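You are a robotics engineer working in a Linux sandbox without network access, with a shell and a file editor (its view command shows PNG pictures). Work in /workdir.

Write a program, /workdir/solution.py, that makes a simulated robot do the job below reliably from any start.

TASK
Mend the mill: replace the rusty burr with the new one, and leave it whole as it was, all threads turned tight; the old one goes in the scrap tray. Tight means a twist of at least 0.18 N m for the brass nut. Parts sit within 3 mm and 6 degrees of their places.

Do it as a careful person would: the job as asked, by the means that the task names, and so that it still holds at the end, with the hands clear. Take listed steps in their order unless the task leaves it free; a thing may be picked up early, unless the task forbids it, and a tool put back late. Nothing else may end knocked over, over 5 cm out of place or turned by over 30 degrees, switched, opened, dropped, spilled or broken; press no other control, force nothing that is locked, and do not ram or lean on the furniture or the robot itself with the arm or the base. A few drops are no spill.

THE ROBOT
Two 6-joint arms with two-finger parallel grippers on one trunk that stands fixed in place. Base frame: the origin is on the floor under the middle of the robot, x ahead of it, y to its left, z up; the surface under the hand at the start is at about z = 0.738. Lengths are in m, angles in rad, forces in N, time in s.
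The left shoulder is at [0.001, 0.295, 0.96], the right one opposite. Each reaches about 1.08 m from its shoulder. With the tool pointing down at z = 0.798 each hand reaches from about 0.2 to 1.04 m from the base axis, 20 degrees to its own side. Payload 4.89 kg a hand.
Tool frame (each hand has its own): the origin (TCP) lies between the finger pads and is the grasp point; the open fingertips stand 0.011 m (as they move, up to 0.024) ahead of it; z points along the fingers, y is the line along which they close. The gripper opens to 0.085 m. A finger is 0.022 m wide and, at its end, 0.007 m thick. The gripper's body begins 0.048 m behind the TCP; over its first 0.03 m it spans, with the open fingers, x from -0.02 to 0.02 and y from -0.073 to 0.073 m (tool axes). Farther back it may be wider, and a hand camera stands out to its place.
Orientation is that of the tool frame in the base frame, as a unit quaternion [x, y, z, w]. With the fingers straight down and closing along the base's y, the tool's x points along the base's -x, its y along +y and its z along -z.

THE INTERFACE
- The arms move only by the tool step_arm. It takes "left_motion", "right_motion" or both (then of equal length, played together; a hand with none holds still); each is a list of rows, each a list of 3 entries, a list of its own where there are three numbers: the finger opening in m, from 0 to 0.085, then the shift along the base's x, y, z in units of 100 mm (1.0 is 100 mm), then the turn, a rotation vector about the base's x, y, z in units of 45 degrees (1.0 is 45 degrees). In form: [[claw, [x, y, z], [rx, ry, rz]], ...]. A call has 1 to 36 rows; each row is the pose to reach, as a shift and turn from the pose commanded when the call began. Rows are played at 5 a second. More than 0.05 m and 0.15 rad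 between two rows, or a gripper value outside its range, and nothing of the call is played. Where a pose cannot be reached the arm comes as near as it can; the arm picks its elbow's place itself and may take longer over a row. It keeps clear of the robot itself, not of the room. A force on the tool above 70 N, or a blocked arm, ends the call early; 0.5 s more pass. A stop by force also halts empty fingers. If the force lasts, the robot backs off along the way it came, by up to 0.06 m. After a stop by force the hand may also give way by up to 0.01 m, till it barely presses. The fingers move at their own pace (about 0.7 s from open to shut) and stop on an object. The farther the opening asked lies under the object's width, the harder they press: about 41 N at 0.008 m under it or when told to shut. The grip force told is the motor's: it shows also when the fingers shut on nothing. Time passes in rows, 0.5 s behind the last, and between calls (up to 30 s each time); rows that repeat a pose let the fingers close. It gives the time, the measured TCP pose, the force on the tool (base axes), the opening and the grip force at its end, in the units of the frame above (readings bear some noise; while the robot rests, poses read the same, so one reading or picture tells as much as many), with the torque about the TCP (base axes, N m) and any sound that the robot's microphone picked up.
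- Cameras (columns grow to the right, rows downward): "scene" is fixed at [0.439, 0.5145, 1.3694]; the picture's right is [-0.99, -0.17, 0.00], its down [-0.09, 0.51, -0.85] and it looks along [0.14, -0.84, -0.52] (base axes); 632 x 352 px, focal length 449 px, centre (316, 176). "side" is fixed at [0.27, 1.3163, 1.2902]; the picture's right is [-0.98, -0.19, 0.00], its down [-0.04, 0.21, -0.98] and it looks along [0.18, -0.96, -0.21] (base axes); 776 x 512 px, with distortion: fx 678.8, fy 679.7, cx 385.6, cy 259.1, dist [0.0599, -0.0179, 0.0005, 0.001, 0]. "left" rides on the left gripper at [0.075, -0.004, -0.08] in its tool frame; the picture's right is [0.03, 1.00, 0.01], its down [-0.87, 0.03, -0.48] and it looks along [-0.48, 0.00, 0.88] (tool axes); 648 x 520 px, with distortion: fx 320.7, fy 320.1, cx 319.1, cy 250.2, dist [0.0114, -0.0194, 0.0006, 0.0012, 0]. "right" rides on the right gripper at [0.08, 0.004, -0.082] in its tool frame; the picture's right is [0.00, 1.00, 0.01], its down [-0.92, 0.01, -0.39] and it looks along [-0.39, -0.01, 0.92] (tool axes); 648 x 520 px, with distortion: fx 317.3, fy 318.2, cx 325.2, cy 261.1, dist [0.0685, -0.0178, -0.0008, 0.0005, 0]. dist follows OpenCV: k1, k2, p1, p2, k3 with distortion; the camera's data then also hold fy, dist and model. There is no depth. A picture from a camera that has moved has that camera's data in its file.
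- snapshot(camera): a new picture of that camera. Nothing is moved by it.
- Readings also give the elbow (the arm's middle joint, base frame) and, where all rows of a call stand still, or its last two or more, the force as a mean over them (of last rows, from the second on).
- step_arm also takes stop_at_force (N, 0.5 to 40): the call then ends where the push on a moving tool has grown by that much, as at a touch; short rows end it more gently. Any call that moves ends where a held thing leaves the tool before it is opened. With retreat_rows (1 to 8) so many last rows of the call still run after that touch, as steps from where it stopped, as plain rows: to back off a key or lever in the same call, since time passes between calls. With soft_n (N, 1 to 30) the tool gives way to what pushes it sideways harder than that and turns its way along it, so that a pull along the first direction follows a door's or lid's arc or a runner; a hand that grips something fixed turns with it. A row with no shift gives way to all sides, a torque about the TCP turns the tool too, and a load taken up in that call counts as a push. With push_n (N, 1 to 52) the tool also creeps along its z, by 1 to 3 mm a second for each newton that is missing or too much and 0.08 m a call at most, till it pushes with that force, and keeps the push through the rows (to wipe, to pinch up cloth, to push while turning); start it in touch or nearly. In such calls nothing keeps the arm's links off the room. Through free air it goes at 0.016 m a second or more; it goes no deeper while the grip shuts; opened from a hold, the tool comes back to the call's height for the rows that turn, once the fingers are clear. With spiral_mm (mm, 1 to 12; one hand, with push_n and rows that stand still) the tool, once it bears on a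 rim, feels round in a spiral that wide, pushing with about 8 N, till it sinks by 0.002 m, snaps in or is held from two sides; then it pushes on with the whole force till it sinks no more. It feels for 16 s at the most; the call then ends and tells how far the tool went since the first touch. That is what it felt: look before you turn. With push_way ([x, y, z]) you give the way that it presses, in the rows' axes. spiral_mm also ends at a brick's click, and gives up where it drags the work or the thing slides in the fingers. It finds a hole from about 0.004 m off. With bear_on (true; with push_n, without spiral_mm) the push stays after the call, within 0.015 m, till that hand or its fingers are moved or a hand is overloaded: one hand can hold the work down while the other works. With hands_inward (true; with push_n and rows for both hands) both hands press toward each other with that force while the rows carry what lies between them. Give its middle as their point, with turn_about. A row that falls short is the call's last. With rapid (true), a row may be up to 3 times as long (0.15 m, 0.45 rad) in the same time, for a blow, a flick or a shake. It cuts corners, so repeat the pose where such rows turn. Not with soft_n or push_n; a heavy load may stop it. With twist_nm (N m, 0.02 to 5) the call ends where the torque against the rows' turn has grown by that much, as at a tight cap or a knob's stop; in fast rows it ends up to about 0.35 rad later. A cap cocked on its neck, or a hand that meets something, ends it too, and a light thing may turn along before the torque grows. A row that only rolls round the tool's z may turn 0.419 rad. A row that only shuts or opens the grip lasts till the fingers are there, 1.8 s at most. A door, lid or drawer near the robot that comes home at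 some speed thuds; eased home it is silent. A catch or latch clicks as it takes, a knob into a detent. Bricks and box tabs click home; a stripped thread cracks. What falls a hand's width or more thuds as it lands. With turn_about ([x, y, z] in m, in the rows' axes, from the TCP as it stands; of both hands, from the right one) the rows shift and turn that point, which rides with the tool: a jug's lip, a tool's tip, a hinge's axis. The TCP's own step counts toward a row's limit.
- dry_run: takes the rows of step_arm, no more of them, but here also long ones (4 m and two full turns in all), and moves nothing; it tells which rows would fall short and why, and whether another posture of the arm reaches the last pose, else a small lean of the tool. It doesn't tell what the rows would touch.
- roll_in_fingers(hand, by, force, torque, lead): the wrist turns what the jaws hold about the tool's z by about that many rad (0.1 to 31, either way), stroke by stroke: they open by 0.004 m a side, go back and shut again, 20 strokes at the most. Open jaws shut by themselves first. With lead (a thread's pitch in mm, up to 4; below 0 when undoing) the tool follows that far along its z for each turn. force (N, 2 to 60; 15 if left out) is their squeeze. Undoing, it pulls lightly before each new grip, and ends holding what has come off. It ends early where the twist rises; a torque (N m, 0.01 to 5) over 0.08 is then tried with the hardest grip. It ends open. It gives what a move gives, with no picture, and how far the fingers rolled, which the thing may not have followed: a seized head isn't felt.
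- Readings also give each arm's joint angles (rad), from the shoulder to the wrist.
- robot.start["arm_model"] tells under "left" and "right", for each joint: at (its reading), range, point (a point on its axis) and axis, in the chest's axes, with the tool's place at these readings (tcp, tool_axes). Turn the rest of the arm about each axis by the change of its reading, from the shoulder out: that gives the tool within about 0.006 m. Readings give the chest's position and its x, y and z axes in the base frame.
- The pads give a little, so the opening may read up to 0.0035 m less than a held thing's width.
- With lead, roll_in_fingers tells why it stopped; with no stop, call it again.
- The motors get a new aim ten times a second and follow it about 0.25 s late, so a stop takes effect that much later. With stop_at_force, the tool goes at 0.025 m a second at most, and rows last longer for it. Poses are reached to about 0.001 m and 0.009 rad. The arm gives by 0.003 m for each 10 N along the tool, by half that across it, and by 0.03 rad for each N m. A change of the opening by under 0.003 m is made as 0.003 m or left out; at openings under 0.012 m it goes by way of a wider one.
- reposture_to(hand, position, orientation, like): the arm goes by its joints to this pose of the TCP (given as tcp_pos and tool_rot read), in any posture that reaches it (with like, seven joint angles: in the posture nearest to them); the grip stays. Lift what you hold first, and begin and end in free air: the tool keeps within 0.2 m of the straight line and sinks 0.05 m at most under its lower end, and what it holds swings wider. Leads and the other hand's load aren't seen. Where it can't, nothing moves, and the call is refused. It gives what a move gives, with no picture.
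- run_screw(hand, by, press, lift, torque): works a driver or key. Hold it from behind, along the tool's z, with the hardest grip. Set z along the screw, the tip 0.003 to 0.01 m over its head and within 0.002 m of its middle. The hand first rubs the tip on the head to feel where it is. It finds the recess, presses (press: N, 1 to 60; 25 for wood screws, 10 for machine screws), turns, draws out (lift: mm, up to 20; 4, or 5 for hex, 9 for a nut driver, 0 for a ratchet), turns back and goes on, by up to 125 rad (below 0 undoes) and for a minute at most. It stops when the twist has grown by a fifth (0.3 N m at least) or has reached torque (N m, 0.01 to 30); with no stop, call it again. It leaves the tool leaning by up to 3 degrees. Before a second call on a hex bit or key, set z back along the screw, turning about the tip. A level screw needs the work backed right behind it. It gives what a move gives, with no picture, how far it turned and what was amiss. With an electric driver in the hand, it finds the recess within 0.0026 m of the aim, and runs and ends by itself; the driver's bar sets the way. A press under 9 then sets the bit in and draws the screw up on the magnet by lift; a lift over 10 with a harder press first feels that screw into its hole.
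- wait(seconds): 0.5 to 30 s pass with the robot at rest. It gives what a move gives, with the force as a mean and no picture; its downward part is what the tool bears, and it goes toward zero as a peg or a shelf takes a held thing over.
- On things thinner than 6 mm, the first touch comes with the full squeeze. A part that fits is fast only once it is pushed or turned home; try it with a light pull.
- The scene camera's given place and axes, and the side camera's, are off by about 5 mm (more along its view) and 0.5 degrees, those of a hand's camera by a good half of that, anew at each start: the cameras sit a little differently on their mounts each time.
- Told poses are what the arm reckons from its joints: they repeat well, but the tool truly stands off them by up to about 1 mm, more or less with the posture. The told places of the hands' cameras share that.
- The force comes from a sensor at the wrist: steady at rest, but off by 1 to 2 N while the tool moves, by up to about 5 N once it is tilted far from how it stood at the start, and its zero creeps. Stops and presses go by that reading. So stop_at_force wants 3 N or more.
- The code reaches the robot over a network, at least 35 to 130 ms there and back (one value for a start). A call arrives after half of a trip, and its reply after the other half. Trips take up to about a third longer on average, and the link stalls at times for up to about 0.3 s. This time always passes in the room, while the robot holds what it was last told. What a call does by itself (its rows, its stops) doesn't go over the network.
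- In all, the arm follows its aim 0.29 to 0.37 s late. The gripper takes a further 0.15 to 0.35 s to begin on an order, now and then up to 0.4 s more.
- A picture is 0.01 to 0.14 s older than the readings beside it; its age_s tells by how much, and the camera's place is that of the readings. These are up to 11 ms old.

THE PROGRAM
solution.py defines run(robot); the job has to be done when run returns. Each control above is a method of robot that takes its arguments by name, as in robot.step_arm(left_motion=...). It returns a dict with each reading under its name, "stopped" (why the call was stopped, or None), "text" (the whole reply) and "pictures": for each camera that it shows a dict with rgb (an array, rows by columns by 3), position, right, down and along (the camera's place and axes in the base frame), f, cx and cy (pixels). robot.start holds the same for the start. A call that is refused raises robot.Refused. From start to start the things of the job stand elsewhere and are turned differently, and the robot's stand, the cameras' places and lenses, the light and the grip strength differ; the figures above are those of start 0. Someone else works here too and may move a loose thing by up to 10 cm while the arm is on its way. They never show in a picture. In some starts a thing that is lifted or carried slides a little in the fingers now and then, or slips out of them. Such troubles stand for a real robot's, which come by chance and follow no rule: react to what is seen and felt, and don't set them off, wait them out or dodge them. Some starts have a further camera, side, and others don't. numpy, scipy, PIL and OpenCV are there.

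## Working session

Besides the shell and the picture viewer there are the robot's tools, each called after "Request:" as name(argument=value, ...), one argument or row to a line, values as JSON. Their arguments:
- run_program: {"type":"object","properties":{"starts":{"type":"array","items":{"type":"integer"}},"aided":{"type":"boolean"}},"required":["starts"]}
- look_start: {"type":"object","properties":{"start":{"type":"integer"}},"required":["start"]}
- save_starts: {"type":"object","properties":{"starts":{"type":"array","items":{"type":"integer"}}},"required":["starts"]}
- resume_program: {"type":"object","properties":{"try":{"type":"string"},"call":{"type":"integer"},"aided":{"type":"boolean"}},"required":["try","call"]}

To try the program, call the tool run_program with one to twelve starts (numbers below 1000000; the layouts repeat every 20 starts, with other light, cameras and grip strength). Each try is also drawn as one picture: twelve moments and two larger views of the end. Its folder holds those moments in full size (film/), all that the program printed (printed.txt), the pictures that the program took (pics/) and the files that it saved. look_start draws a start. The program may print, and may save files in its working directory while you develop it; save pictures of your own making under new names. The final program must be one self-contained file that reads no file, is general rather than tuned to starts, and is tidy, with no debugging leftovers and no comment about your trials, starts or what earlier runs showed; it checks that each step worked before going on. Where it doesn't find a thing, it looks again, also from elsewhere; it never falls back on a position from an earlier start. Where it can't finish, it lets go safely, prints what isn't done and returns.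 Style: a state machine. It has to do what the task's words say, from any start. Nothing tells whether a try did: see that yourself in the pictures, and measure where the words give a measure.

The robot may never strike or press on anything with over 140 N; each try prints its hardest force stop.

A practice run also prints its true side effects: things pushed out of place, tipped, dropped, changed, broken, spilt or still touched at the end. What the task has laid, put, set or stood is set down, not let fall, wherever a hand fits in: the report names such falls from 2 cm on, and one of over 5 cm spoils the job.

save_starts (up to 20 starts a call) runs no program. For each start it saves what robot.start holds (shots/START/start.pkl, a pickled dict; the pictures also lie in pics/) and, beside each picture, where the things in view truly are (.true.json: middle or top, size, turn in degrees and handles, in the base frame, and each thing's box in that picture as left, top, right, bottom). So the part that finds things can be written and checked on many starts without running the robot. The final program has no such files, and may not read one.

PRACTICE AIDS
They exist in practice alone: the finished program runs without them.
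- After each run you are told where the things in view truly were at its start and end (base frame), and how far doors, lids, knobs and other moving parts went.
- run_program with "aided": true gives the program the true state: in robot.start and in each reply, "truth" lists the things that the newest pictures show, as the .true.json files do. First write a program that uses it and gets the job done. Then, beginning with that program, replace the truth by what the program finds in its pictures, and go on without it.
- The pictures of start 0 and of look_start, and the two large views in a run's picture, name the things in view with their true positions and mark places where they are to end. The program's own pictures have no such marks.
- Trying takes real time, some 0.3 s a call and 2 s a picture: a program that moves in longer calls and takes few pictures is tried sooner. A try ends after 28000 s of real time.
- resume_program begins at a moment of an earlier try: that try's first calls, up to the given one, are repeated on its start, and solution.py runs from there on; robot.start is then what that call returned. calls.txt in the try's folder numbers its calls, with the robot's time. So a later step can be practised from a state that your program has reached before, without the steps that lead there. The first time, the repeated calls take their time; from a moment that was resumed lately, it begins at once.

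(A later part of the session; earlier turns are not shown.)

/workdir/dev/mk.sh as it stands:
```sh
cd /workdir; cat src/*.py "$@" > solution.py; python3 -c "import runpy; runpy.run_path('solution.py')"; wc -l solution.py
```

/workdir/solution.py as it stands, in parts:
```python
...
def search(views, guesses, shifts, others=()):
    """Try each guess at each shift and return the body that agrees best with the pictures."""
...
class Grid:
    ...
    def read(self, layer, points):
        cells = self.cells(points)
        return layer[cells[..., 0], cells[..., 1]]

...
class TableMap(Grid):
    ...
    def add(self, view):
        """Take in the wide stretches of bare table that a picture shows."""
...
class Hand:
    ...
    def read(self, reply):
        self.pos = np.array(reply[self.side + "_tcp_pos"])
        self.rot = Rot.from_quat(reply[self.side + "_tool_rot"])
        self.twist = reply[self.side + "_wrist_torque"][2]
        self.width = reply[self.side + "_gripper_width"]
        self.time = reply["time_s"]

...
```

```bash
cd /workdir && sed -n 1,400p src/g_job.py
```

```text
# ---------------------------------------------------------------- the job

ROUGH_TABLE = 0.738
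BOX_HEIGHT, BOX_HALF, NUT_HEIGHT, TRAY_FLOOR = 74, 62, 17, 4  # mm
HOPPER_RIM, SHAFT_TIP, MILL_TOP = 53, 88, 104                 # mm over the mill's plate
LEAD = 1.25 * MM * Hand.SWING / np.pi  # how far one stroke of the wrist drives the nut
TIGHT, TIGHT_ENOUGH = 0.38, 0.24       # N m: the twist aimed at, and the least that will do if the pads slip
SEEN, SURE = 0.3, 0.38                 # agreement of a part's edges with the pictures: the least, and beyond doubt
TRIES = 14                             # visits of one state for one part
TOPPLED, UPSIDE_DOWN = 0.5, 2.4        # tilts from which a part counts as such
LEAN_IN, LEAN_OUT = -0.26, 1.0         # the hand's pitch as it takes a toppled part, and as it stands it up

OVER_MILL = (0, 0, 155)                # places for the TCP in the mill's frame, with the wrist's rolls
HIGH_LOOKS = [((60, -50, 240), 0), ((-100, -50, 240), 0)]
CLOSE_LOOKS = [(OVER_MILL, roll) for roll in (-2.1, 0, 2.1)]

Grip = namedtuple("Grip", "tcp yaw pitch width drawback", defaults=[0])
Fit = namedtuple("Fit", "agreement body")


def best_of(fits):
    return max(fits, key=lambda fit: fit.agreement, default=Fit(0, None))


def on_knob(body):
    return body.shape is CRANK and body.tilt > UPSIDE_DOWN


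class Job:
    """The state machine. Each state is a method that returns the next one."""

    def __init__(self, robot):
        self.robot = robot
        self.right, self.left = Hand(robot, "right"), Hand(robot, "left")
        self.hand = self.right
        self.mill = self.tray = self.map = None
        self.stack = list(WORN)  # the parts on the shaft, from the bottom up
        self.due_off = RUSTY     # the part down to which the mill is to be taken apart
        self.where = {}          # each part's pose as last seen
        self.part = None         # the part being dealt with
        self.hold = None         # its pose in the tool frame
        self.drift = None        # when it was last seen moving, and its velocity
        self.missed = []         # the grips that have failed since the last one that held
        self.scrapped = self.tight = False
        self.vain_searches = 0
        self.swerves = itertools.cycle((0, 0.6, -0.6))  # so that a second search is not like the first

    def run(self):
        state, visits = self.find_mill, Counter()
        while state:
            visits[state, self.part] += state != self.choose
            if visits[state, self.part] > TRIES:
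                state = self.give_up
            try:
                state = state()
            except (Trouble, self.robot.Refused) as trouble:
                print(f"{state.__name__}, {self.part.name if self.part else 'mill'}: {trouble}")
                state = self.recover

    # ------------------------------------------------------------ what is where

    @property
    def table(self):
        return self.level(-BOX_HEIGHT)

    def level(self, height):
        return self.mill.pos[2] + height * self.mill.unit

    def cruise(self, part=None):
        """The height at which the fingers, and a part in them, pass over the mill."""
        return self.level(MILL_TOP + 14 + (part.grip if part else 0)) + TIP

    def seat(self, part):
        return replace(self.mill, shape=part.shape, pos=at(self.mill.pos, self.level(part.seat)))

    def surroundings(self):
        """The mill, the tray and all parts but the one being dealt with."""
        parts = [body for part, body in self.where.items() if part is not self.part]
        return [self.mill, replace(self.mill, shape=FITTINGS), self.tray] + parts

    def on_mill(self, points):
        return abs(self.mill.local(points)[..., :2]).max(-1) < BOX_HALF

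    def is_next(self, part):
        """Whether the part belongs right on top of those on the shaft."""
        return (MENDED if self.scrapped else WORN)[len(self.stack):][:1] == [part]

    def loose_parts(self):
        """The parts that are yet to be put in their places, in that order."""
        return [RUSTY] * (not self.scrapped) + MENDED[len(self.stack):]

    def clearance(self, tcp, yaw, pitch, opening):
        """How close the hand comes to things on its way to a pose; below zero where it would hit them. Room ahead counts more."""
        things = np.concatenate([body.hull for body in self.surroundings()] + [self.map.clutter])
        things = (things - tcp) @ attitude(yaw, pitch).as_matrix() / MM
        boxes = np.array(finger_boxes(opening) + HAND_BOXES)
        gap = min(np.maximum(at(low, -np.inf) - things, (things - high) * (1, 1, 5)).max(1).min() for low, high in boxes) * MM
        return min(gap, self.forearm_room(tcp, yaw, pitch))

    def forearm_room(self, tcp, yaw=0.0, pitch=0.0):
        """How far the forearm keeps from walls and other foreign things, and from the mill."""
        end = self.hand.forearm_end(tcp - attitude(yaw, pitch).apply(Hand.TOOL_LENGTH * UP))
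        to_mill = np.maximum(apart(end, self.mill.pos) - 0.09, end[..., 2] - self.level(MILL_TOP) + 0.04)
        return np.minimum(self.map.read(self.map.to_foreign, end), to_mill) - 0.07

    def held(self):
        hand = self.hand
        return replace(self.hold, pos=hand.pos + hand.rot.apply(self.hold.pos), rot=hand.rot * self.hold.rot)

    def note_hold(self, body):
        back = self.hand.rot.inv()
        self.hold = replace(body, pos=back.apply(body.pos - self.hand.pos), rot=back * body.rot)

    def tool_for(self, pos, yaw, pitch=0.0):
        """Where the TCP must be for the held part's foot to be at pos."""
        return pos - attitude(yaw, pitch).apply(self.hold.pos)

    def fitting_yaw(self, turn, point):
        """The tool's yaw that turns a part as on the mill, if it is gripped at the given turn."""
        period = 2 * np.pi if self.part is BOWL else self.part.period
        return self.hand.wound(self.mill.yaw + turn, point, period)

    def can_fit(self, turn):
        """Whether the wrist can bring a part that is gripped at this turn onto the mill."""
        return abs(self.fitting_yaw(turn, self.mill.pos) - self.hand.middle_yaw(self.mill.pos)) < Hand.SWING

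    # ------------------------------------------------------------ getting about and looking

    def hang(self):
        """How far the fingers, or what they hold, reach down from the TCP."""
        return max(self.hand.pos[2] - self.held().bottom, TIP) if self.hand.holding else TIP

    def travel(self, point, yaw, pitch=0.0, claw=None):
        """Rise clear of whatever stands along the way, go over to the point, and come down to it."""
        hand, z, step = self.hand, point[2], 0.025 if self.hand.holding else 0.04
        if self.tray:
            way = np.linspace(hand.aim, point, 30)[:, None]
            for things, radius in ((self.map.clutter, 0.09), *((body.hull[::4], 0.14) for body in self.surroundings())):
                z = max(z, things[apart(things, way).min(0) < radius, 2].max(initial=0) + 0.01 + self.hang())
        hand.rise(z)
        if z > point[2] + 3 * MM:
            hand.move(hand.within_reach(backed(point, yaw, pitch, z)), yaw, pitch, claw, step)
        hand.fly(point, yaw, pitch, claw, step)

    def go_home(self):
        self.travel(self.hand.home, 0)

    def look_from(self, point, yaw):
        hand = self.hand
        point = hand.within_reach(point)
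        self.travel(point, hand.wound(yaw, point), claw=None if hand.holding else 0.085)
        return hand.look()

    def look_at_mill(self, looks):
        return [self.look_from(self.mill.world(place), self.hand.middle_yaw(self.mill.pos) + roll) for place, roll in looks]

    def overviews(self):
        """Pictures of the table from one place after another around the mill."""
        ahead = self.mill.yaw + np.pi / 2 + next(self.swerves)
        for right, back, turn in ((140, -90, 0), (-160, -90, 0), (-330, -60, 0), (-150, 40, -1.2), (150, 40, 1.2), (330, -60, 0)):
            view = self.look_from(at(self.mill.world([right, back, 0]), self.table + 0.34), ahead + turn)
            self.map.add(view)
            if self.tray:
                self.map.outline([self.mill.pos, self.tray.pos])
            yield view

    def recognise(self, view, body, radius, turns=(0,)):
        """The part near the pose at which it is expected, or None."""
        others = self.surroundings()
        body = search([view], [body.moved(turn=turn * UP) for turn in turns], sideways(radius), others)
        body = refine([view], body, others=others)
        return body if score([view], body, others) > SEEN else None

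    def on_shaft(self, view, part, others):
        """The part as it sits on the shaft, at whatever height and turn, or None. A loose crank sags."""
        seat, rots = self.seat(part), part.lies[0].rots
        sags = (0, 0.04, 0.08) if part is HANDLE else (0,)
        heights = np.arange(-1, SHAFT_TIP - part.seat + 2, 0.5)[:, None] * seat.unit * UP
        guesses = [replace(seat, rot=seat.rot * rot * Rot.from_rotvec([0, sag, 0])) for rot in rots for sag in sags]
        body = search([view], guesses, heights, others)
        sagging = [np.r_[0, 0, 0, body.rot.apply([0, 1, 0])]] * (part is HANDLE)
        body = refine([view], body, np.array([*np.eye(6)[[2, 5]], *sagging]), others)
        return body if score([view], refine([view], body, SLIDE, others, (1.0,)), others) > SEEN else None

    def sightings(self, lie, views, centre, half):
        """Where the pictures show the patch of a part that lies this way at the height of centre."""
        unit, tipped = self.mill.unit, lie.rots[0]
        z = centre[2] + unit * (tipped.apply(lie.mark)[2] - tipped.apply(self.part.shape.hull)[:, 2].min())
        others, found = self.surroundings(), []
        known, off_top = np.concatenate([body.hull for body in others]), self.map.room(~self.map.top)
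        for clarity, spot in spots(views, lie.tone, z, lie.radius * unit, centre, half):
            borne = self.map.read(off_top, spot) < max(lie.radius, 15) * MM and self.on_mill(spot) == (centre[2] > self.table + 0.03)
            if borne and np.linalg.norm(known - spot, axis=1).min() > 7 * MM and any(view.shows(spot, others) for view in views):
                found.append((clarity, spot))
        return found

    def likely_places(self, views):
        """From each picture in turn, the two clearest new places on the table or the mill where the part may lie."""
        named = []
        for view in views:
            seen = [(clarity, at(spot, z)) for z, half in ((self.table, 0.6), (self.level(0), 0.15))
                    for clarity, spot in self.sightings(self.part.lies[1], [view], at(self.mill.pos, z), half)]
            places = [place for clarity, place in sorted(seen, key=lambda sighting: -sighting[0])
                      if clarity > 0.12 and self.hands_for(place) and all(apart(place, other) > 0.03 for other in named)]
            named += places[:2]
            yield from places[:2]

    def judged(self, views, body):
        return Fit(score(views, body, self.surroundings(), wary=True), body)

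    def match_lie(self, lie, views, spot):
        """The pose that lies this way with its patch at the spot and fits the pictures best, with its agreement."""
        others, unit = self.surroundings(), self.mill.unit
        views = sorted((view for view in views if view.shows(spot, others)), key=lambda view: np.linalg.norm(view.eye - spot))[:3]
        guesses = [Body(self.part.shape, spot - unit * rot.apply(lie.mark), rot, unit) for rot in lie.rots]
        body = search(views, guesses, sideways((5 + lie.radius / 4) * MM, MM), others)
        body = refine(views, body, others=others)
        if TOPPLED < body.tilt < 2.9 and self.part not in (HANDLE, CAP):
            rolled = [body.moved(turn=roll * body.axis) for roll in np.arange(0, self.part.period, 0.08)]
            body = refine(views, search(views, rolled, sideways(0), others), others=others, reaches=(1.5, 1.0))
        return self.judged(views, body)

    def match_part(self, views, place):
        """The best fit of the part, lying in any way or propped up, to what the pictures show near a place."""
        fits = [self.match_lie(lie, views, spot) for lie in self.part.lies for _, spot in self.sightings(lie, views, place, 0.1)[:2]]
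        propped = best_of(self.judged(views, refine(views, fit.body, ANY_WAY, self.surroundings(), np.geomspace(16, 1, 12)))
                          for fit in sorted(fits, key=lambda fit: fit.agreement)[-2:])
        flat = best_of(fits)
        return propped if propped.agreement > 1.25 * flat.agreement else Fit(best_of([flat, propped]).agreement, flat.body)

    def examine(self, place):
        """Look closely from three sides at what lies at a place, and fit the part to it. A fallen nut may still be moving."""
        self.use_hand_for(place)
        hand, views = self.hand, []
        point = place + (TIP + 0.035 + 2 * self.part.lies[1].radius * MM) * UP
        while point[2] < self.table + 0.32 and min(self.clearance(point, yaw, 0, 0.085) for yaw in ANY_TURN) < 0.015:
            point += 0.02 * (UP + heading(bearing(self.mill.pos - point)) * (self.forearm_room(point) < 0.015))
        point = hand.within_reach(point)
        self.travel(point, hand.middle_yaw(point) - 2.1, claw=0.085)
        for turn in (-2.1, 0, 2.1):
            hand.fly(point, hand.middle_yaw(point) + turn)
            views.append(hand.look())
        fit, self.drift = self.match_part(views, place), None
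        if self.part is CAP and fit.agreement < 1.2 * SURE:
            singles = [(view.time, self.match_part([view], place)) for view in views]
            track = [(time, single) for time, single in singles if single.agreement > 1.2 * SURE and single.body.on_side]
            if track:
                (then, first), (now, last) = track[0], track[-1]
                if apart(last.body.pos, first.body.pos) > 4 * MM and last.body.axis @ first.body.axis > 0.9:
                    fit, self.drift = last, (now, at(last.body.pos - first.body.pos, 0) / (now - then))
        return fit

    def see_tray(self, views, near):
        """The blue tray, or None."""
        grid = Grid(near, 0.55, 3 * MM)
        layers, covered = np.array([grid.paint(view, blue, self.table + 0.02) for view in views]).swapaxes(0, 1)
        patches, _ = ndimage.label((layers * covered).sum(0) > 0.5 * np.maximum(covered.sum(0), 1))
        on_table = self.map.room(~self.map.bare) < 0.1
        for patch in np.argsort(-np.bincount(patches.ravel())[1:])[:3] + 1:
            centre, size, turn = cv2.minAreaRect(grid.points[patches == patch][:, :2].astype(np.float32))
            if 0.08 < min(size) and max(size) < 0.22 and self.map.read(on_table, at(centre, 0)):
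                return Body(tray_walls(*size), at(centre, self.table + TRAY_FLOOR * MM), spin(np.radians(turn)))
        return None

    def follow_tray(self):
        """Go over the tray, wherever it is by now."""
        for _ in range(5):
            last = self.tray.pos
            view = self.look_from(at(last, self.cruise(RUSTY)), self.hand.middle_yaw(last))
            tray = self.see_tray([view], last) or self.see_tray(list(self.overviews()), self.mill.pos)
            self.tray = tray or self.tray
            if tray and apart(tray.pos, last) < 0.015:
                return
        raise Trouble("the scrap tray is not to be seen")

    # ------------------------------------------------------------ states: getting to know the table

    def find_mill(self):
        """Look for the brass hopper, and take its crank's direction as the mill's."""
        self.left.fly(self.left.home, 0, 0)
        views = [View(picture) for picture in self.robot.start["pictures"].values()]
        for y in (-0.1, 0.15, -0.35):
            views.append(self.look_from(np.array([0.5, y, ROUGH_TABLE + 0.39]), 0))
            for _, spot in spots(views, brass, ROUGH_TABLE + 0.12, 0.045, (0.6, 0), 0.5)[:3]:
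                view = self.look_from(at(spot - (0.02, 0, 0), ROUGH_TABLE + 0.36), 0)
                bowl = Body(HOPPER, at(spot, ROUGH_TABLE + BOX_HEIGHT * MM), spin(0))
                bowl = search([view], [replace(bowl, unit=size * MM) for size in (0.92, 0.96, 1, 1.04, 1.08)], sideways(0.03, MM))
                cranks = [replace(bowl, shape=CRANK, pos=bowl.world(HANDLE.seat * UP), rot=spin(turn))
                          for turn in np.radians(range(0, 360, 2))]
                crank = search([view], cranks, sideways(MM, MM))
                bowl = replace(bowl, rot=crank.rot)
                if score([view], bowl, [crank]) > 0.2 and score([view], crank) > 0.15:
                    self.mill = replace(bowl, shape=BOX)
                    return self.measure_mill
        raise Trouble("it is not to be seen")

    def measure_mill(self):
        """Fit the mill and the camera's mount to pictures from all round, and feel for its height."""
        def build(numbers):
            x, y, z, yaw, unit, slack, sag, play = numbers
            self.mill = Body(BOX, np.array([x, y, z]), spin(yaw), unit)
            crank = self.seat(HANDLE).moved(turn=self.mill.rot.apply([0, sag, play]))
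            return [self.seat(BOWL), crank, self.seat(CAP).moved(slack * UP), self.mill]

        def heighten(by):
            numbers[2] += by
            hand.mount[:3] += by * views[0].axes @ UP
            return build(numbers)

        hand, views = self.right, []
        numbers = np.r_[self.mill.pos, self.mill.yaw, self.mill.unit, 0, 0, 0]
        for looks in (HIGH_LOOKS, CLOSE_LOOKS):
            views += self.look_at_mill(looks)
            numbers = adjust(views, build, numbers, [0.02, 0.02, 0.02, 0.1, 0.05 * MM, 2 * MM, 0.05, 0.05])
            bodies = heighten(-hand.mount[:3] @ views[0].axes @ UP)  # pictures cannot tell the camera's height
            if min(score(views, body, bodies) for body in bodies[:3]) < SEEN:
                self.mill = None
                raise Trouble("the pictures of it do not agree")
        top = bodies[2].world(NUT_HEIGHT * UP) + TIP * UP
        hand.fly(top + 0.02 * UP, hand.middle_yaw(top), claw=0.0)
        if not hand.feel(top - 0.015 * UP, force=5, step=MM):
            raise Trouble("the fingers did not meet the nut")
        self.where = dict(zip(WORN[1:], heighten(hand.pos[2] - top[2])))
        self.where[RUSTY] = self.seat(RUSTY)
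        return self.map_table

    def map_table(self):
        """Find the bare parts of the table, the tray and the new burr."""
        self.map = TableMap(self.mill, self.table)
        views = list(self.overviews())
        self.tray = self.see_tray(views, self.mill.pos)
        if not self.tray:
            raise Trouble("the scrap tray is not to be seen")
        self.map.outline([self.mill.pos, self.tray.pos])
        self.part, standing = NEW, NEW.lies[0]
        sightings = self.sightings(standing, views, at(self.mill.pos, self.table), 0.5)
        agreement, burr = best_of(self.match_lie(standing, views, spot) for _, spot in sightings[:6])
        if agreement < SEEN:
            return self.find_part
        self.where[NEW] = burr
        return self.choose

    # ------------------------------------------------------------ states: choosing and fetching

    def choose(self):
        """Take the mill apart down to the rusty burr, scrap that, put strays right, and build the mill up again."""
        loose = self.loose_parts()
        strays = [part for part in loose if part in self.where and self.on_mill(self.where[part].middle)]
        if self.due_off in self.stack:
            self.part = max(self.stack[-1:] + strays, key=lambda part: self.where[part].top)
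            return self.unscrew if self.part is self.stack[-1] is CAP else self.pick
        self.due_off = None
        for self.part in loose:
            if self.part not in self.where:
                return self.find_part
        if not loose:
            self.part = CAP
            return self.inspect if self.tight else self.screw
        self.part = (strays + loose)[0]
        return self.pick

    def use(self, hand):
        """Change hands; a camera is fitted to the mill before its first use."""
        if hand is not self.hand:
            self.go_home()
            self.hand = hand
        if not hand.mount.any():
            views = self.look_at_mill(HIGH_LOOKS + CLOSE_LOOKS)
            adjust(views, lambda _: [self.mill] + [self.where[part] for part in self.stack], [], [])

    def hands_for(self, point):
        return [hand for hand in (self.right, self.left) if hand.reaches(at(point, self.cruise(self.part) + 0.01))]

    def use_hand_for(self, point):
        if not self.hands_for(point):
            raise Trouble("it is out of reach")
        self.use(self.hands_for(point)[0])

    def proper_grips(self, body, pitch=LEAN_IN):
        """The grips by which a standing part goes onto the shaft, or a toppled one is stood up."""
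        part = self.part
        if body.tilt < TOPPLED:
            return [Grip(self.grip_point(body), body.yaw + turn, 0, part.neck * body.unit, 0 if self.can_fit(turn) else 0.01)
                    for turn in part.grip_turns]
        waist, girth, yaws = part.waist, part.girth, [bearing(-body.axis)] if body.tilt < 2.9 else ANY_TURN
        if part is BOWL and body.tilt > UPSIDE_DOWN:  # by the collar, between its lugs
            to_lugs = wrap(bearing(body.rot.apply([0, 1, 0])) - yaws[0], np.pi)
            waist, girth, yaws = 10, 50.6, [yaws[0] + to_lugs - np.clip(to_lugs, -0.7, 0.7)]
        tips = body.world(waist * UP)
        tips[2] = max(tips[2] - 8 * MM, body.bottom + 5 * MM)
        return [Grip(tips - attitude(yaw, pitch).apply(TIP * UP), yaw, pitch, girth * body.unit) for yaw in yaws]

    def rough_grips(self, body):
        """Grips across the part's middle from any side and at any lean, good enough to get it out of a tight place."""
        def section(yaw):
            between = around[abs(around @ heading(yaw)) < 11 * MM]
            return between @ heading(yaw + np.pi / 2), between[:, 2]
```

```bash
cd /workdir && sed -n 401,819p src/g_job.py
```

```text
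        grips, around = self.proper_grips(body, 0.15) * (self.part is BOWL), body.hull - body.middle
        for yaw in self.proper_grips(body)[0].yaw + np.array(ANY_TURN):
            across, heights = section(yaw)
            width = np.ptp(across)
            if width < 0.05:
                skew = max(width - np.ptp(section(yaw + turn)[0]) for turn in (-0.3, 0, 0.3))
                foot = body.middle + heading(yaw + np.pi / 2) * (across.min() + across.max()) / 2 + heights.min() * UP
                for pitch in (0, -0.25, 0.25, -0.45, 0.45):
                    tips = foot + (np.clip(0.25 * np.ptp(heights), 1.5 * MM, 5 * MM) + 11 * MM * abs(np.sin(pitch))) * UP
                    grips.append(Grip(tips - attitude(yaw, pitch).apply(TIP * UP), yaw, pitch, width, 3 * skew + 0.3 * width))
        return grips

    def best_grip(self, body, grips, margin):
        """The grip within reach that has most room for the hand and least against it, and that room."""
        hand, best = self.hand, (-np.inf, None, -np.inf)
        for grip in grips:
            grip = grip._replace(yaw=hand.wound(grip.yaw, grip.tcp))
            tcp, yaw, pitch, width, drawback = grip
            roll = abs(yaw - hand.middle_yaw(tcp))
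            room = min(self.clearance(tcp, yaw, pitch, width + margin), 0.03)
            misses = sum(apart(tcp, old.tcp) < 5 * MM and abs(yaw - old.yaw) < 0.3 for old in self.missed)
            room -= misses * (abs(room) / 2 + 2 * MM)
            merit = min(room, 0.005 + room / 4) - 0.3 * MM * roll - 0.02 * abs(pitch) - drawback
            wrist = at(backed(tcp, yaw, pitch, self.cruise() + hand.TOOL_LENGTH), self.cruise())
            if max(roll, abs(yaw - hand.middle_yaw(wrist))) < hand.RANGE and hand.reaches(wrist) and merit > best[0]:
                best = merit, grip, room
        return best[1:]

    def grip_point(self, body):
        return body.world(self.part.grip * UP) + TIP * UP

    def straddle(self, grip, margin):
        """Come down around the part, looking on the way whether it is still there. After two misses it is felt for anyway."""
        def still_there(radius, turns):
            seen = self.recognise(hand.look(), body, radius, turns)
            if not seen and len(self.missed) < 3:
                raise Trouble("it is no longer where it was")
            return seen or body

        hand, part = self.hand, self.part
        body, (tcp, yaw, pitch, width, _) = self.where[part], grip
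        self.travel(backed(tcp, yaw, pitch, self.cruise()), yaw, pitch, claw=width + margin)
        for height, radius in ((0.05, 0.012), (0.025, 0.003)) if part not in self.stack else ():
            if hand.feel(backed(tcp, yaw, pitch, tcp[2] + height), force=10, step=0.005):
                raise Trouble("the hand met something")
            seen = still_there(radius, np.linspace(-0.4, 0.4, 9))
            if part.grip_turns == ANY_TURN and not body.on_side:
                tcp = tcp + seen.pos - body.pos
            else:
                tcp, yaw = seen.world(body.local(tcp)), yaw + (seen.rot * body.rot.inv()).as_rotvec()[2]
            body = self.where[part] = seen
            hand.fly(backed(tcp, yaw, pitch, hand.aim[2]), yaw)
        if hand.feel(tcp, force=10, step=0.004):
            if hand.pos[2] > tcp[2] + 2.5 * MM:
                raise Trouble("the fingers met something")
            hand.move(hand.pos + MM * UP)
        if part not in self.stack:
            still_there(0.002, [0])

    def take(self, grip, margin, slack):
        self.missed.append(grip)
        self.straddle(grip, margin)
        self.hand.grip(grip.width, slack)
        self.note_hold(self.where[self.part])
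        self.missed.clear()

    def pick(self):
        """Take the part for whatever comes next with it."""
        part, body = self.part, self.where[self.part]
        self.use_hand_for(body.pos)
        hand = self.hand
        grip, room = self.best_grip(body, self.proper_grips(body), 0.018)
        if on_knob(body) or room < MM and part not in self.stack:
            return self.pick_out
        self.take(grip, 0.018, 0.12 * max(grip.width, 0.02))
        if body.tilt > TOPPLED:
            return self.turn_up
        fitting = self.is_next(part) and not self.due_off and self.can_fit(hand.yaw - self.held().yaw)
        if part in self.stack:
            self.draw_off()
        if hand is self.left:
            return self.park
        return self.scrap if part is RUSTY else self.fit if fitting else self.park

    def pick_out(self):
        """Take a hemmed-in part by any grip; if there is none, move its neighbour away first."""
        body = self.where[self.part]
        grip, room = self.best_grip(body, self.rough_grips(body), 0.01)
        gaps = {part: apart(other.hull, body.middle).min() for part, other in self.where.items()
                if part in self.loose_parts() and part is not self.part}
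        if room < 0 and min(gaps.values(), default=1) < 0.05:
            self.part = min(gaps, key=gaps.get)
            return self.pick
        if not grip:
            raise Trouble("there is no room for the fingers")
        self.take(grip, 0.01, 9 * MM)
        return self.move_out

    def catch(self):
        """Go ahead of a part that is moving over the table, and take it as it comes by."""
        hand, (seen_at, velocity) = self.hand, self.drift
        for lead in range(18, 60, 6):
            body = self.where[self.part].moved(lead * velocity)
            grip, room = self.best_grip(body, self.rough_grips(body), 0.024)
            if room > MM and self.map.read(self.map.top, body.pos):
                tcp, yaw, pitch, width, _ = grip
                self.travel(backed(tcp, yaw, pitch, self.cruise()), yaw, pitch, claw=width + 0.024)
                if hand.feel(backed(tcp, yaw, pitch, tcp[2] + 0.03), force=10, step=0.005):
                    break
                hand.wait_until(seen_at + lead - 3)
                hand.feel(tcp, force=10, step=0.005)
                hand.grip(width, 9 * MM)
                self.note_hold(body)
                return self.turn_up
        raise Trouble("it is moving where the fingers cannot follow")

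    def draw_off(self):
        """Lift the held part until it is clear of the shaft."""
        hand = self.hand
        if hand.feel(hand.aim + (self.level(SHAFT_TIP + 6) - self.held().pos[2]) * UP, force=20, step=0.004):
            raise Trouble("it sticks on the shaft")
        self.stack = [part for part in self.stack if part is not self.part]

    def unscrew(self):
        """Undo the nut stroke by stroke until a light pull lifts it."""
        self.use(self.right)
        hand, width = self.hand, CAP.neck * self.mill.unit
        middle, seated = hand.middle_yaw(self.mill.pos), self.grip_point(self.seat(CAP))
        self.tight = False
        self.straddle(Grip(self.grip_point(self.where[CAP]), middle - hand.SWING, 0, width), 0.012)
        rise = self.where[CAP].pos[2] - self.level(CAP.seat)
        for _ in range(12):
            hand.grip(width)
            rise = min(rise + LEAD, 9 * MM)
            hand.move(seated + rise * UP)
            hand.move(yaw=middle + hand.SWING, turn=0.3)
            self.note_hold(self.seat(CAP).moved(rise * UP))
            if rise > 6.5 * MM and not hand.move(hand.aim + 0.01 * UP, step=MM, stop_at_force=6):
                self.stack.remove(CAP)
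                return self.park
            hand.release(0.01)
            hand.move(seated + rise * UP)
            hand.move(yaw=middle - hand.SWING, turn=0.38)
        raise Trouble("it does not come off")

    # ------------------------------------------------------------ states: putting away

    def free_room(self):
        """Each cell's distance from the nearest thing or edge; zero where the hands do not get."""
        free = self.map.bare.copy()
        for body in self.surroundings():
            free &= ~self.map.under(body.hull)
        above = self.map.points + (self.cruise(self.part) + 0.06) * UP
        return self.map.room(free) * self.right.reaches(above) * self.hand.reaches(above) * (self.forearm_room(above) > 0.03)

    def safety(self):
        """For each cell, a measure of its distance from foreign things and from the table's edge."""
        return np.minimum(self.map.to_foreign, 0.14) + 0.4 * np.minimum(self.map.to_edge, 0.22)

    def free_place(self):
        """A safe place near the mill with bare table around it, for the foot of the held part."""
        cells, room, lying = self.map.points, self.free_room(), self.seat(self.part)
        clear = np.minimum(room, 0.05 + np.min([self.map.read(room, cells + end) for end in lying.hull[::25] - lying.pos], 0))
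        merit = 2 * np.minimum(clear, 0.095) + self.safety() - apart(cells, self.mill.pos) / 6
        return at(cells.reshape(-1, 3)[merit.argmax()], self.table)

    def turning_place(self, roll, pitch):
        """A safe place, and a yaw with the wrist at about this roll, at which the hand has room to lean."""
        def merit(option):
            place, yaw = option
            gaps = [self.clearance(place + 0.03 * UP, *angles, 0.06) for angles in ((yaw, pitch), (yaw - roll, LEAN_IN))]
            detour = 0.08 * apart(place, hand.pos) + 0.004 * abs(yaw - hand.middle_yaw(place) - roll)
            return 3 * min(*gaps, 0.035) + self.map.read(comfort, place) - detour

        hand, cells, room = self.hand, self.map.points, self.free_room()
        comfort = np.minimum(room, 0.1) + self.safety()
        good = (room > min(0.06, 0.5 * room.max())) & (apart(cells, hand.base) > 0.4) & (apart(cells, self.mill.pos) < 0.5)
        options = [(place, yaw) for place in cells[::10, ::10][good[::10, ::10]] + self.table * UP
                   for yaw in hand.eased(hand.middle_yaw(place) + roll + np.array([0, -0.7, 0.7, -1.4, 1.4]), place)
                   if hand.reaches(place + 0.27 * pitch * heading(yaw))]
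        if not options:
            raise Trouble("there is no room to put it down")
        return max(options, key=merit)

    def set_down(self, place):
        """Lower the held part until it stands at the place, let go, and see that it stays."""
        hand = self.hand
        tcp = self.tool_for(place, hand.yaw)
        hand.fly(tcp + 0.04 * UP, step=0.025)
        early = hand.feel(tcp + 0.012 * UP, force=8, step=0.005)
        if early or not hand.feel(tcp - 0.01 * UP):
            return False
        body = self.held()
        self.where[self.part] = replace(body, pos=at(body.pos, place[2]), rot=spin(body.yaw))
        hand.release()
        hand.fly(tcp + 0.05 * UP, step=0.02)
        body = self.recognise(hand.look(), self.where[self.part], 0.005, np.linspace(-0.2, 0.2, 5))
        if not body:
            raise Trouble("it is not standing where it was set down")
        self.where[self.part] = body
        return True

    def lay_down(self, roll, pitch):
        """Put the held part on a free place with the hand at this pitch, and let it settle as it will."""
        hand = self.hand
        place, yaw = self.turning_place(roll, pitch)
        dip = min(attitude(yaw, lean).apply(self.hold.hull)[:, 2].min() for lean in np.linspace(hand.pitch, pitch, 6))
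        self.travel(at(place, self.table + 0.03 + max(-dip, TIP)), yaw, hand.pitch)
        hand.fly(pitch=pitch, turn=0.08)
        hand.feel(at(hand.aim, self.table + 0.01), step=0.003)
        hand.release(0.024)
        if on_knob(self.held()):
            hand.feel(hand.aim + 0.03 * heading(yaw + np.pi / 2))  # tips it onto its side
        hand.move(hand.aim + 0.08 * UP, step=0.01)
        hand.fly(at(place, self.cruise()), pitch=0)
        return self.find_part

    def turn_up(self):
        """Tip a toppled part toward standing. The heavy hopper swings some of the way by itself."""
        return self.lay_down(0, min(LEAN_IN + self.held().tilt - 0.3 * (self.part is BOWL), LEAN_OUT))

    def move_out(self):
        """Put a badly held part down so that a proper grip on it is easy."""
        return self.lay_down(wrap(self.hand.yaw - self.proper_grips(self.held())[0].yaw), self.hand.pitch)

    def park(self):
        hand, place = self.hand, self.free_place()
        yaw = hand.eased(self.fitting_yaw(hand.yaw - self.held().yaw, place), place)
        self.travel(at(place, self.cruise(self.part)), yaw)
        if self.set_down(place):
            return self.choose
        self.map.bare &= apart(self.map.points, place) > 0.03
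        return self.park

    def scrap(self):
        """Set the rusty burr down in the middle of the tray."""
        self.follow_tray()
        self.travel(at(self.tray.pos, self.cruise(RUSTY)), self.hand.yaw)
        return self.check_scrap if self.set_down(self.tray.pos) else self.scrap

    def check_scrap(self):
        self.follow_tray()
        self.scrapped = apart(self.tray.pos, self.where[RUSTY].pos) < 0.04
        return self.choose

    # ------------------------------------------------------------ states: building up

    def check_hold(self):
        """Measure how the part sits in the fingers by now; false if it hangs askew or upside down."""
        view, expected = self.hand.look(), self.held()
        guesses = [expected.moved(-slid * MM * UP, turn * UP) for slid in (0, 3, 6) for turn in np.linspace(-0.15, 0.15, 11)]
        loose = refine([view], search([view], guesses, sideways(3 * MM)), ANY_WAY)
        upright = replace(loose, rot=spin(loose.yaw))
        top = self.part.shape.hull[:, 2].max() * UP
        body = refine([view], upright.moved(loose.world(top) - upright.world(top)), UPRIGHT)
        if body.pos[2] > expected.pos[2] - 1.5 * MM:
            body = refine([view], search([view], [replace(body, pos=expected.pos)], sideways(3 * MM)))
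        self.note_hold(body)
        flipped = replace(body, pos=body.world(top), rot=body.rot * DOWN)
        return score([view], body) > max(SEEN, score([view], flipped)) and loose.tilt < 0.07

    def fit(self):
        """Thread the held part onto the shaft, feeling for the bore and the pins where it catches."""
        hand, part, seat = self.hand, self.part, self.seat(self.part)

        def aim():
            if part is CAP:
                yaw = hand.middle_yaw(seat.pos) + hand.SWING
            else:
                yaw = self.fitting_yaw(hand.yaw - self.held().yaw, seat.pos)
            return self.tool_for(seat.pos, yaw), yaw

        over_tip = (SHAFT_TIP - part.seat) * seat.unit * UP
        tcp, yaw = aim()
        self.travel(at(tcp, self.cruise(part)), yaw)
        hand.fly(tcp + over_tip + 0.014 * UP, step=0.01)
        if not self.check_hold():
            return self.move_out
        tcp, yaw = aim()
        hand.fly(tcp + over_tip + 0.004 * UP, yaw, step=0.005)
        home = 10.5 * MM if part is CAP else 4 * MM
        for attempt, nudge in enumerate(np.radians([0, 1.5, -1.5, 4, -4, 8, -8])):
            if attempt:
                hand.move(at(tcp, hand.pos[2] + 2 * MM), yaw + nudge)
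            hand.feel(tcp - 2 * MM * UP, force=8)
            if hand.pos[2] > tcp[2] + home:
                hand.spiral()
                hand.feel(at(hand.pos, tcp[2] - 2 * MM), force=8)
            if hand.pos[2] < tcp[2] + home:
                self.where[part] = seat.moved(max(hand.pos[2] - tcp[2], 0) * UP)
                hand.release(0.012)
                return self.check_fit
        self.draw_off()
        return self.park

    def check_fit(self):
        hand, part = self.hand, self.part
        hand.fly(at(hand.aim, max(self.grip_point(self.seat(part))[2] + 0.03, self.level(SHAFT_TIP))), step=0.02)
        body = self.on_shaft(hand.look(), part, self.surroundings())
        if not body:
            raise Trouble("it is not to be seen on the shaft")
        return self.note_fitted(body)

    def note_fitted(self, body):
        """Count the part as on the shaft; if it is not down in its place, it has to come off again."""
        part = self.part
        self.where[part] = body
        self.stack.append(part)
        gap, turned = body.pos[2] - self.level(part.seat), wrap(body.yaw - self.mill.yaw, part.period)
        if part is not CAP and (gap > 3 * MM or part is not NEW and abs(turned) > 0.1):
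            self.due_off = self.due_off or part
        return self.choose

    def screw(self):
        """Run the nut down stroke by stroke, and tighten it where it resists."""
        hand, width = self.hand, CAP.neck * self.mill.unit
        middle, seated = hand.middle_yaw(self.mill.pos), self.grip_point(self.seat(CAP))
        self.straddle(Grip(self.grip_point(self.where[CAP]), middle + hand.SWING, 0, width), 0.012)
        rise, resists = self.where[CAP].pos[2] - self.level(CAP.seat), False
        for _ in range(18):
            idle = hand.twist
            hand.grip(width)
            if resists:
                self.tight, resists = hand.turn_tight(idle + TIGHT) > idle + TIGHT_ENOUGH, False
            else:
                rise = max(rise - LEAD, 0)
                hand.move(seated + rise * UP)
                resists = hand.move(yaw=middle - hand.SWING, turn=0.3 if rise > 2.5 * MM else 0.12, twist_nm=0.12)
            hand.release(0.01)
            if self.tight:
                return self.choose
            hand.move(yaw=middle + hand.SWING, turn=0.38)
        raise Trouble("it does not get tight")

    def inspect(self):
        """See that everything sits as it should, and take the hands away."""
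        view = self.look_from(self.mill.world(OVER_MILL), self.mill.yaw + np.pi / 2)
        for part in MENDED[1:]:
            body = self.on_shaft(view, part, [self.seat(other) for other in MENDED if other is not part])
            if not body or body.pos[2] > self.level(part.seat + 2) or abs(wrap(body.yaw - self.mill.yaw, part.period)) > 0.1:
                print(f"The {part.name} does not sit right and is taken off again.")
                self.due_off = part
                return self.choose
        self.go_home()
        print("The mill is mended and the rusty burr is in the scrap tray.")
        return None

    # ------------------------------------------------------------ states: when something goes wrong

    def let_go(self):
        """Lower what the hand holds until it bears, open the fingers and rise clear."""
        hand = self.hand
        hand.holding = False
        hand.move(hold=2)
        if not hand.empty:
            hand.feel(at(hand.aim, self.table + TIP), force=8, step=0.004)
        hand.move(claw=min(max(hand.claw, hand.width + 0.008), 0.085), hold=2)
        hand.move(yaw=hand.eased(hand.yaw, hand.aim, hand.RANGE))
        hand.rise(self.cruise() if self.mill else 0)

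    def recover(self):
        self.let_go()
        return self.find_part if self.part else self.map_table if self.where else self.find_mill

    def find_part(self):
        """Look for the part on the shaft, and then on the table and the mill from more and more places."""
        part, last, yaw = self.part, self.hand.pos, self.mill.yaw + np.pi / 2
        self.stack = [other for other in self.stack if other is not part]
        self.where.pop(part, None)
        if self.is_next(part) and self.on_mill(last):
            body = self.on_shaft(self.look_from(self.mill.world(OVER_MILL), yaw), part, self.surroundings())
            if body:
                return self.note_fitted(body)
        found = Fit(SEEN, None)
        for place in self.likely_places(itertools.chain([self.look_from(at(last, self.table + 0.3), yaw)], self.overviews())):
            found = best_of([found, self.examine(place)])
            if found.agreement > SURE:
                break
        if found.body:
            turn = (found.body.yaw - self.mill.yaw) * (found.body.tilt < TOPPLED)
            self.where[part] = replace(found.body, rot=found.body.rot * spin(wrap(turn, part.period) - turn))
            return self.catch if self.drift else self.choose
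        return self.fish_out if part is CAP and BOWL in self.stack else self.search_on

    def fish_out(self):
        """Close the fingers just above each half of the hopper, where a nut that has fallen in sticks out."""
        self.use(self.right)
        hand = self.hand
        for side in (-25, 25):
            tcp = self.mill.world([0, side, HOPPER_RIM + 0.5]) + TIP * UP
            self.travel(at(tcp, self.cruise()), hand.wound(self.mill.yaw + np.pi / 2, tcp, np.pi), claw=0.066)
            hand.feel(tcp, force=8, step=0.004)
            if hand.pinch(0.02, 9 * MM):
                self.note_hold(replace(self.seat(CAP), pos=self.mill.world([0, side, HOPPER_RIM - NUT_HEIGHT])))
                return self.move_out
        return self.search_on

    def search_on(self):
        """Take off the hopper, which may hide the part, or search once more."""
        if BOWL in self.stack:
            self.due_off = self.due_off or BOWL
            return self.choose
        self.vain_searches += 1
        return self.find_part if self.vain_searches < 4 else self.give_up

    def give_up(self):
        try:
            self.let_go()
            self.go_home()
        except (Trouble, self.robot.Refused) as trouble:
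            print(f"The hand could not be taken away: {trouble}")
        undone = [f"the {part.name} is not on the mill" for part in MENDED if part not in self.stack]
        undone += ["the rusty burr is not in the scrap tray"] * (not self.scrapped)
        undone += ["the nut has not been tightened"] * (not self.tight)
        print("Not finished: " + "; ".join(undone or ["the mill did not pass the last look"]) + ".")


def run(robot):
    Job(robot).run()
```

```bash
cd /workdir && cp -r src dev/src_047 && sh dev/mk.sh && python3 - <<'E'
import ast, re, collections
s=open('solution.py').read()
t=ast.parse(s)
names=set()
for n in ast.walk(t):
    if isinstance(n,(ast.FunctionDef,ast.ClassDef)): names.add(n.name)
    elif isinstance(n,ast.Name) and isinstance(n.ctx,ast.Store): names.add(n.id)
    elif isinstance(n,ast.Attribute) and isinstance(n.ctx,ast.Store): names.add(n.attr)
    elif isinstance(n,ast.alias): names.add(n.asname or n.name)
    elif isinstance(n,ast.arg): names.add(n.arg)
cnt=collections.Counter(re.findall(r'\w+',s))
print('used once:',[n for n in names if cnt[n]<2])
print('longest line',max(map(len,s.splitlines())))
for i,l in enumerate(s.splitlines(),1):
    if re.search(r'open\(|pickle|imwrite|truth|np\.save|np\.load|\bos\b|trial|debug|TODO',l): print(i,l)
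E
grep -n "print(" solution.py
```

```text
1559 solution.py
used once: []
longest line 133
799:                print(f"{state.__name__}, {self.part.name if self.part else 'mill'}: {trouble}")
1481:                print(f"The {part.name} does not sit right and is taken off again.")
1485:        print("The mill is mended and the rusty burr is in the scrap tray.")
1551:            print(f"The hand could not be taken away: {trouble}")
1555:        print("Not finished: " + "; ".join(undone or ["the mill did not pass the last look"]) + ".")
```

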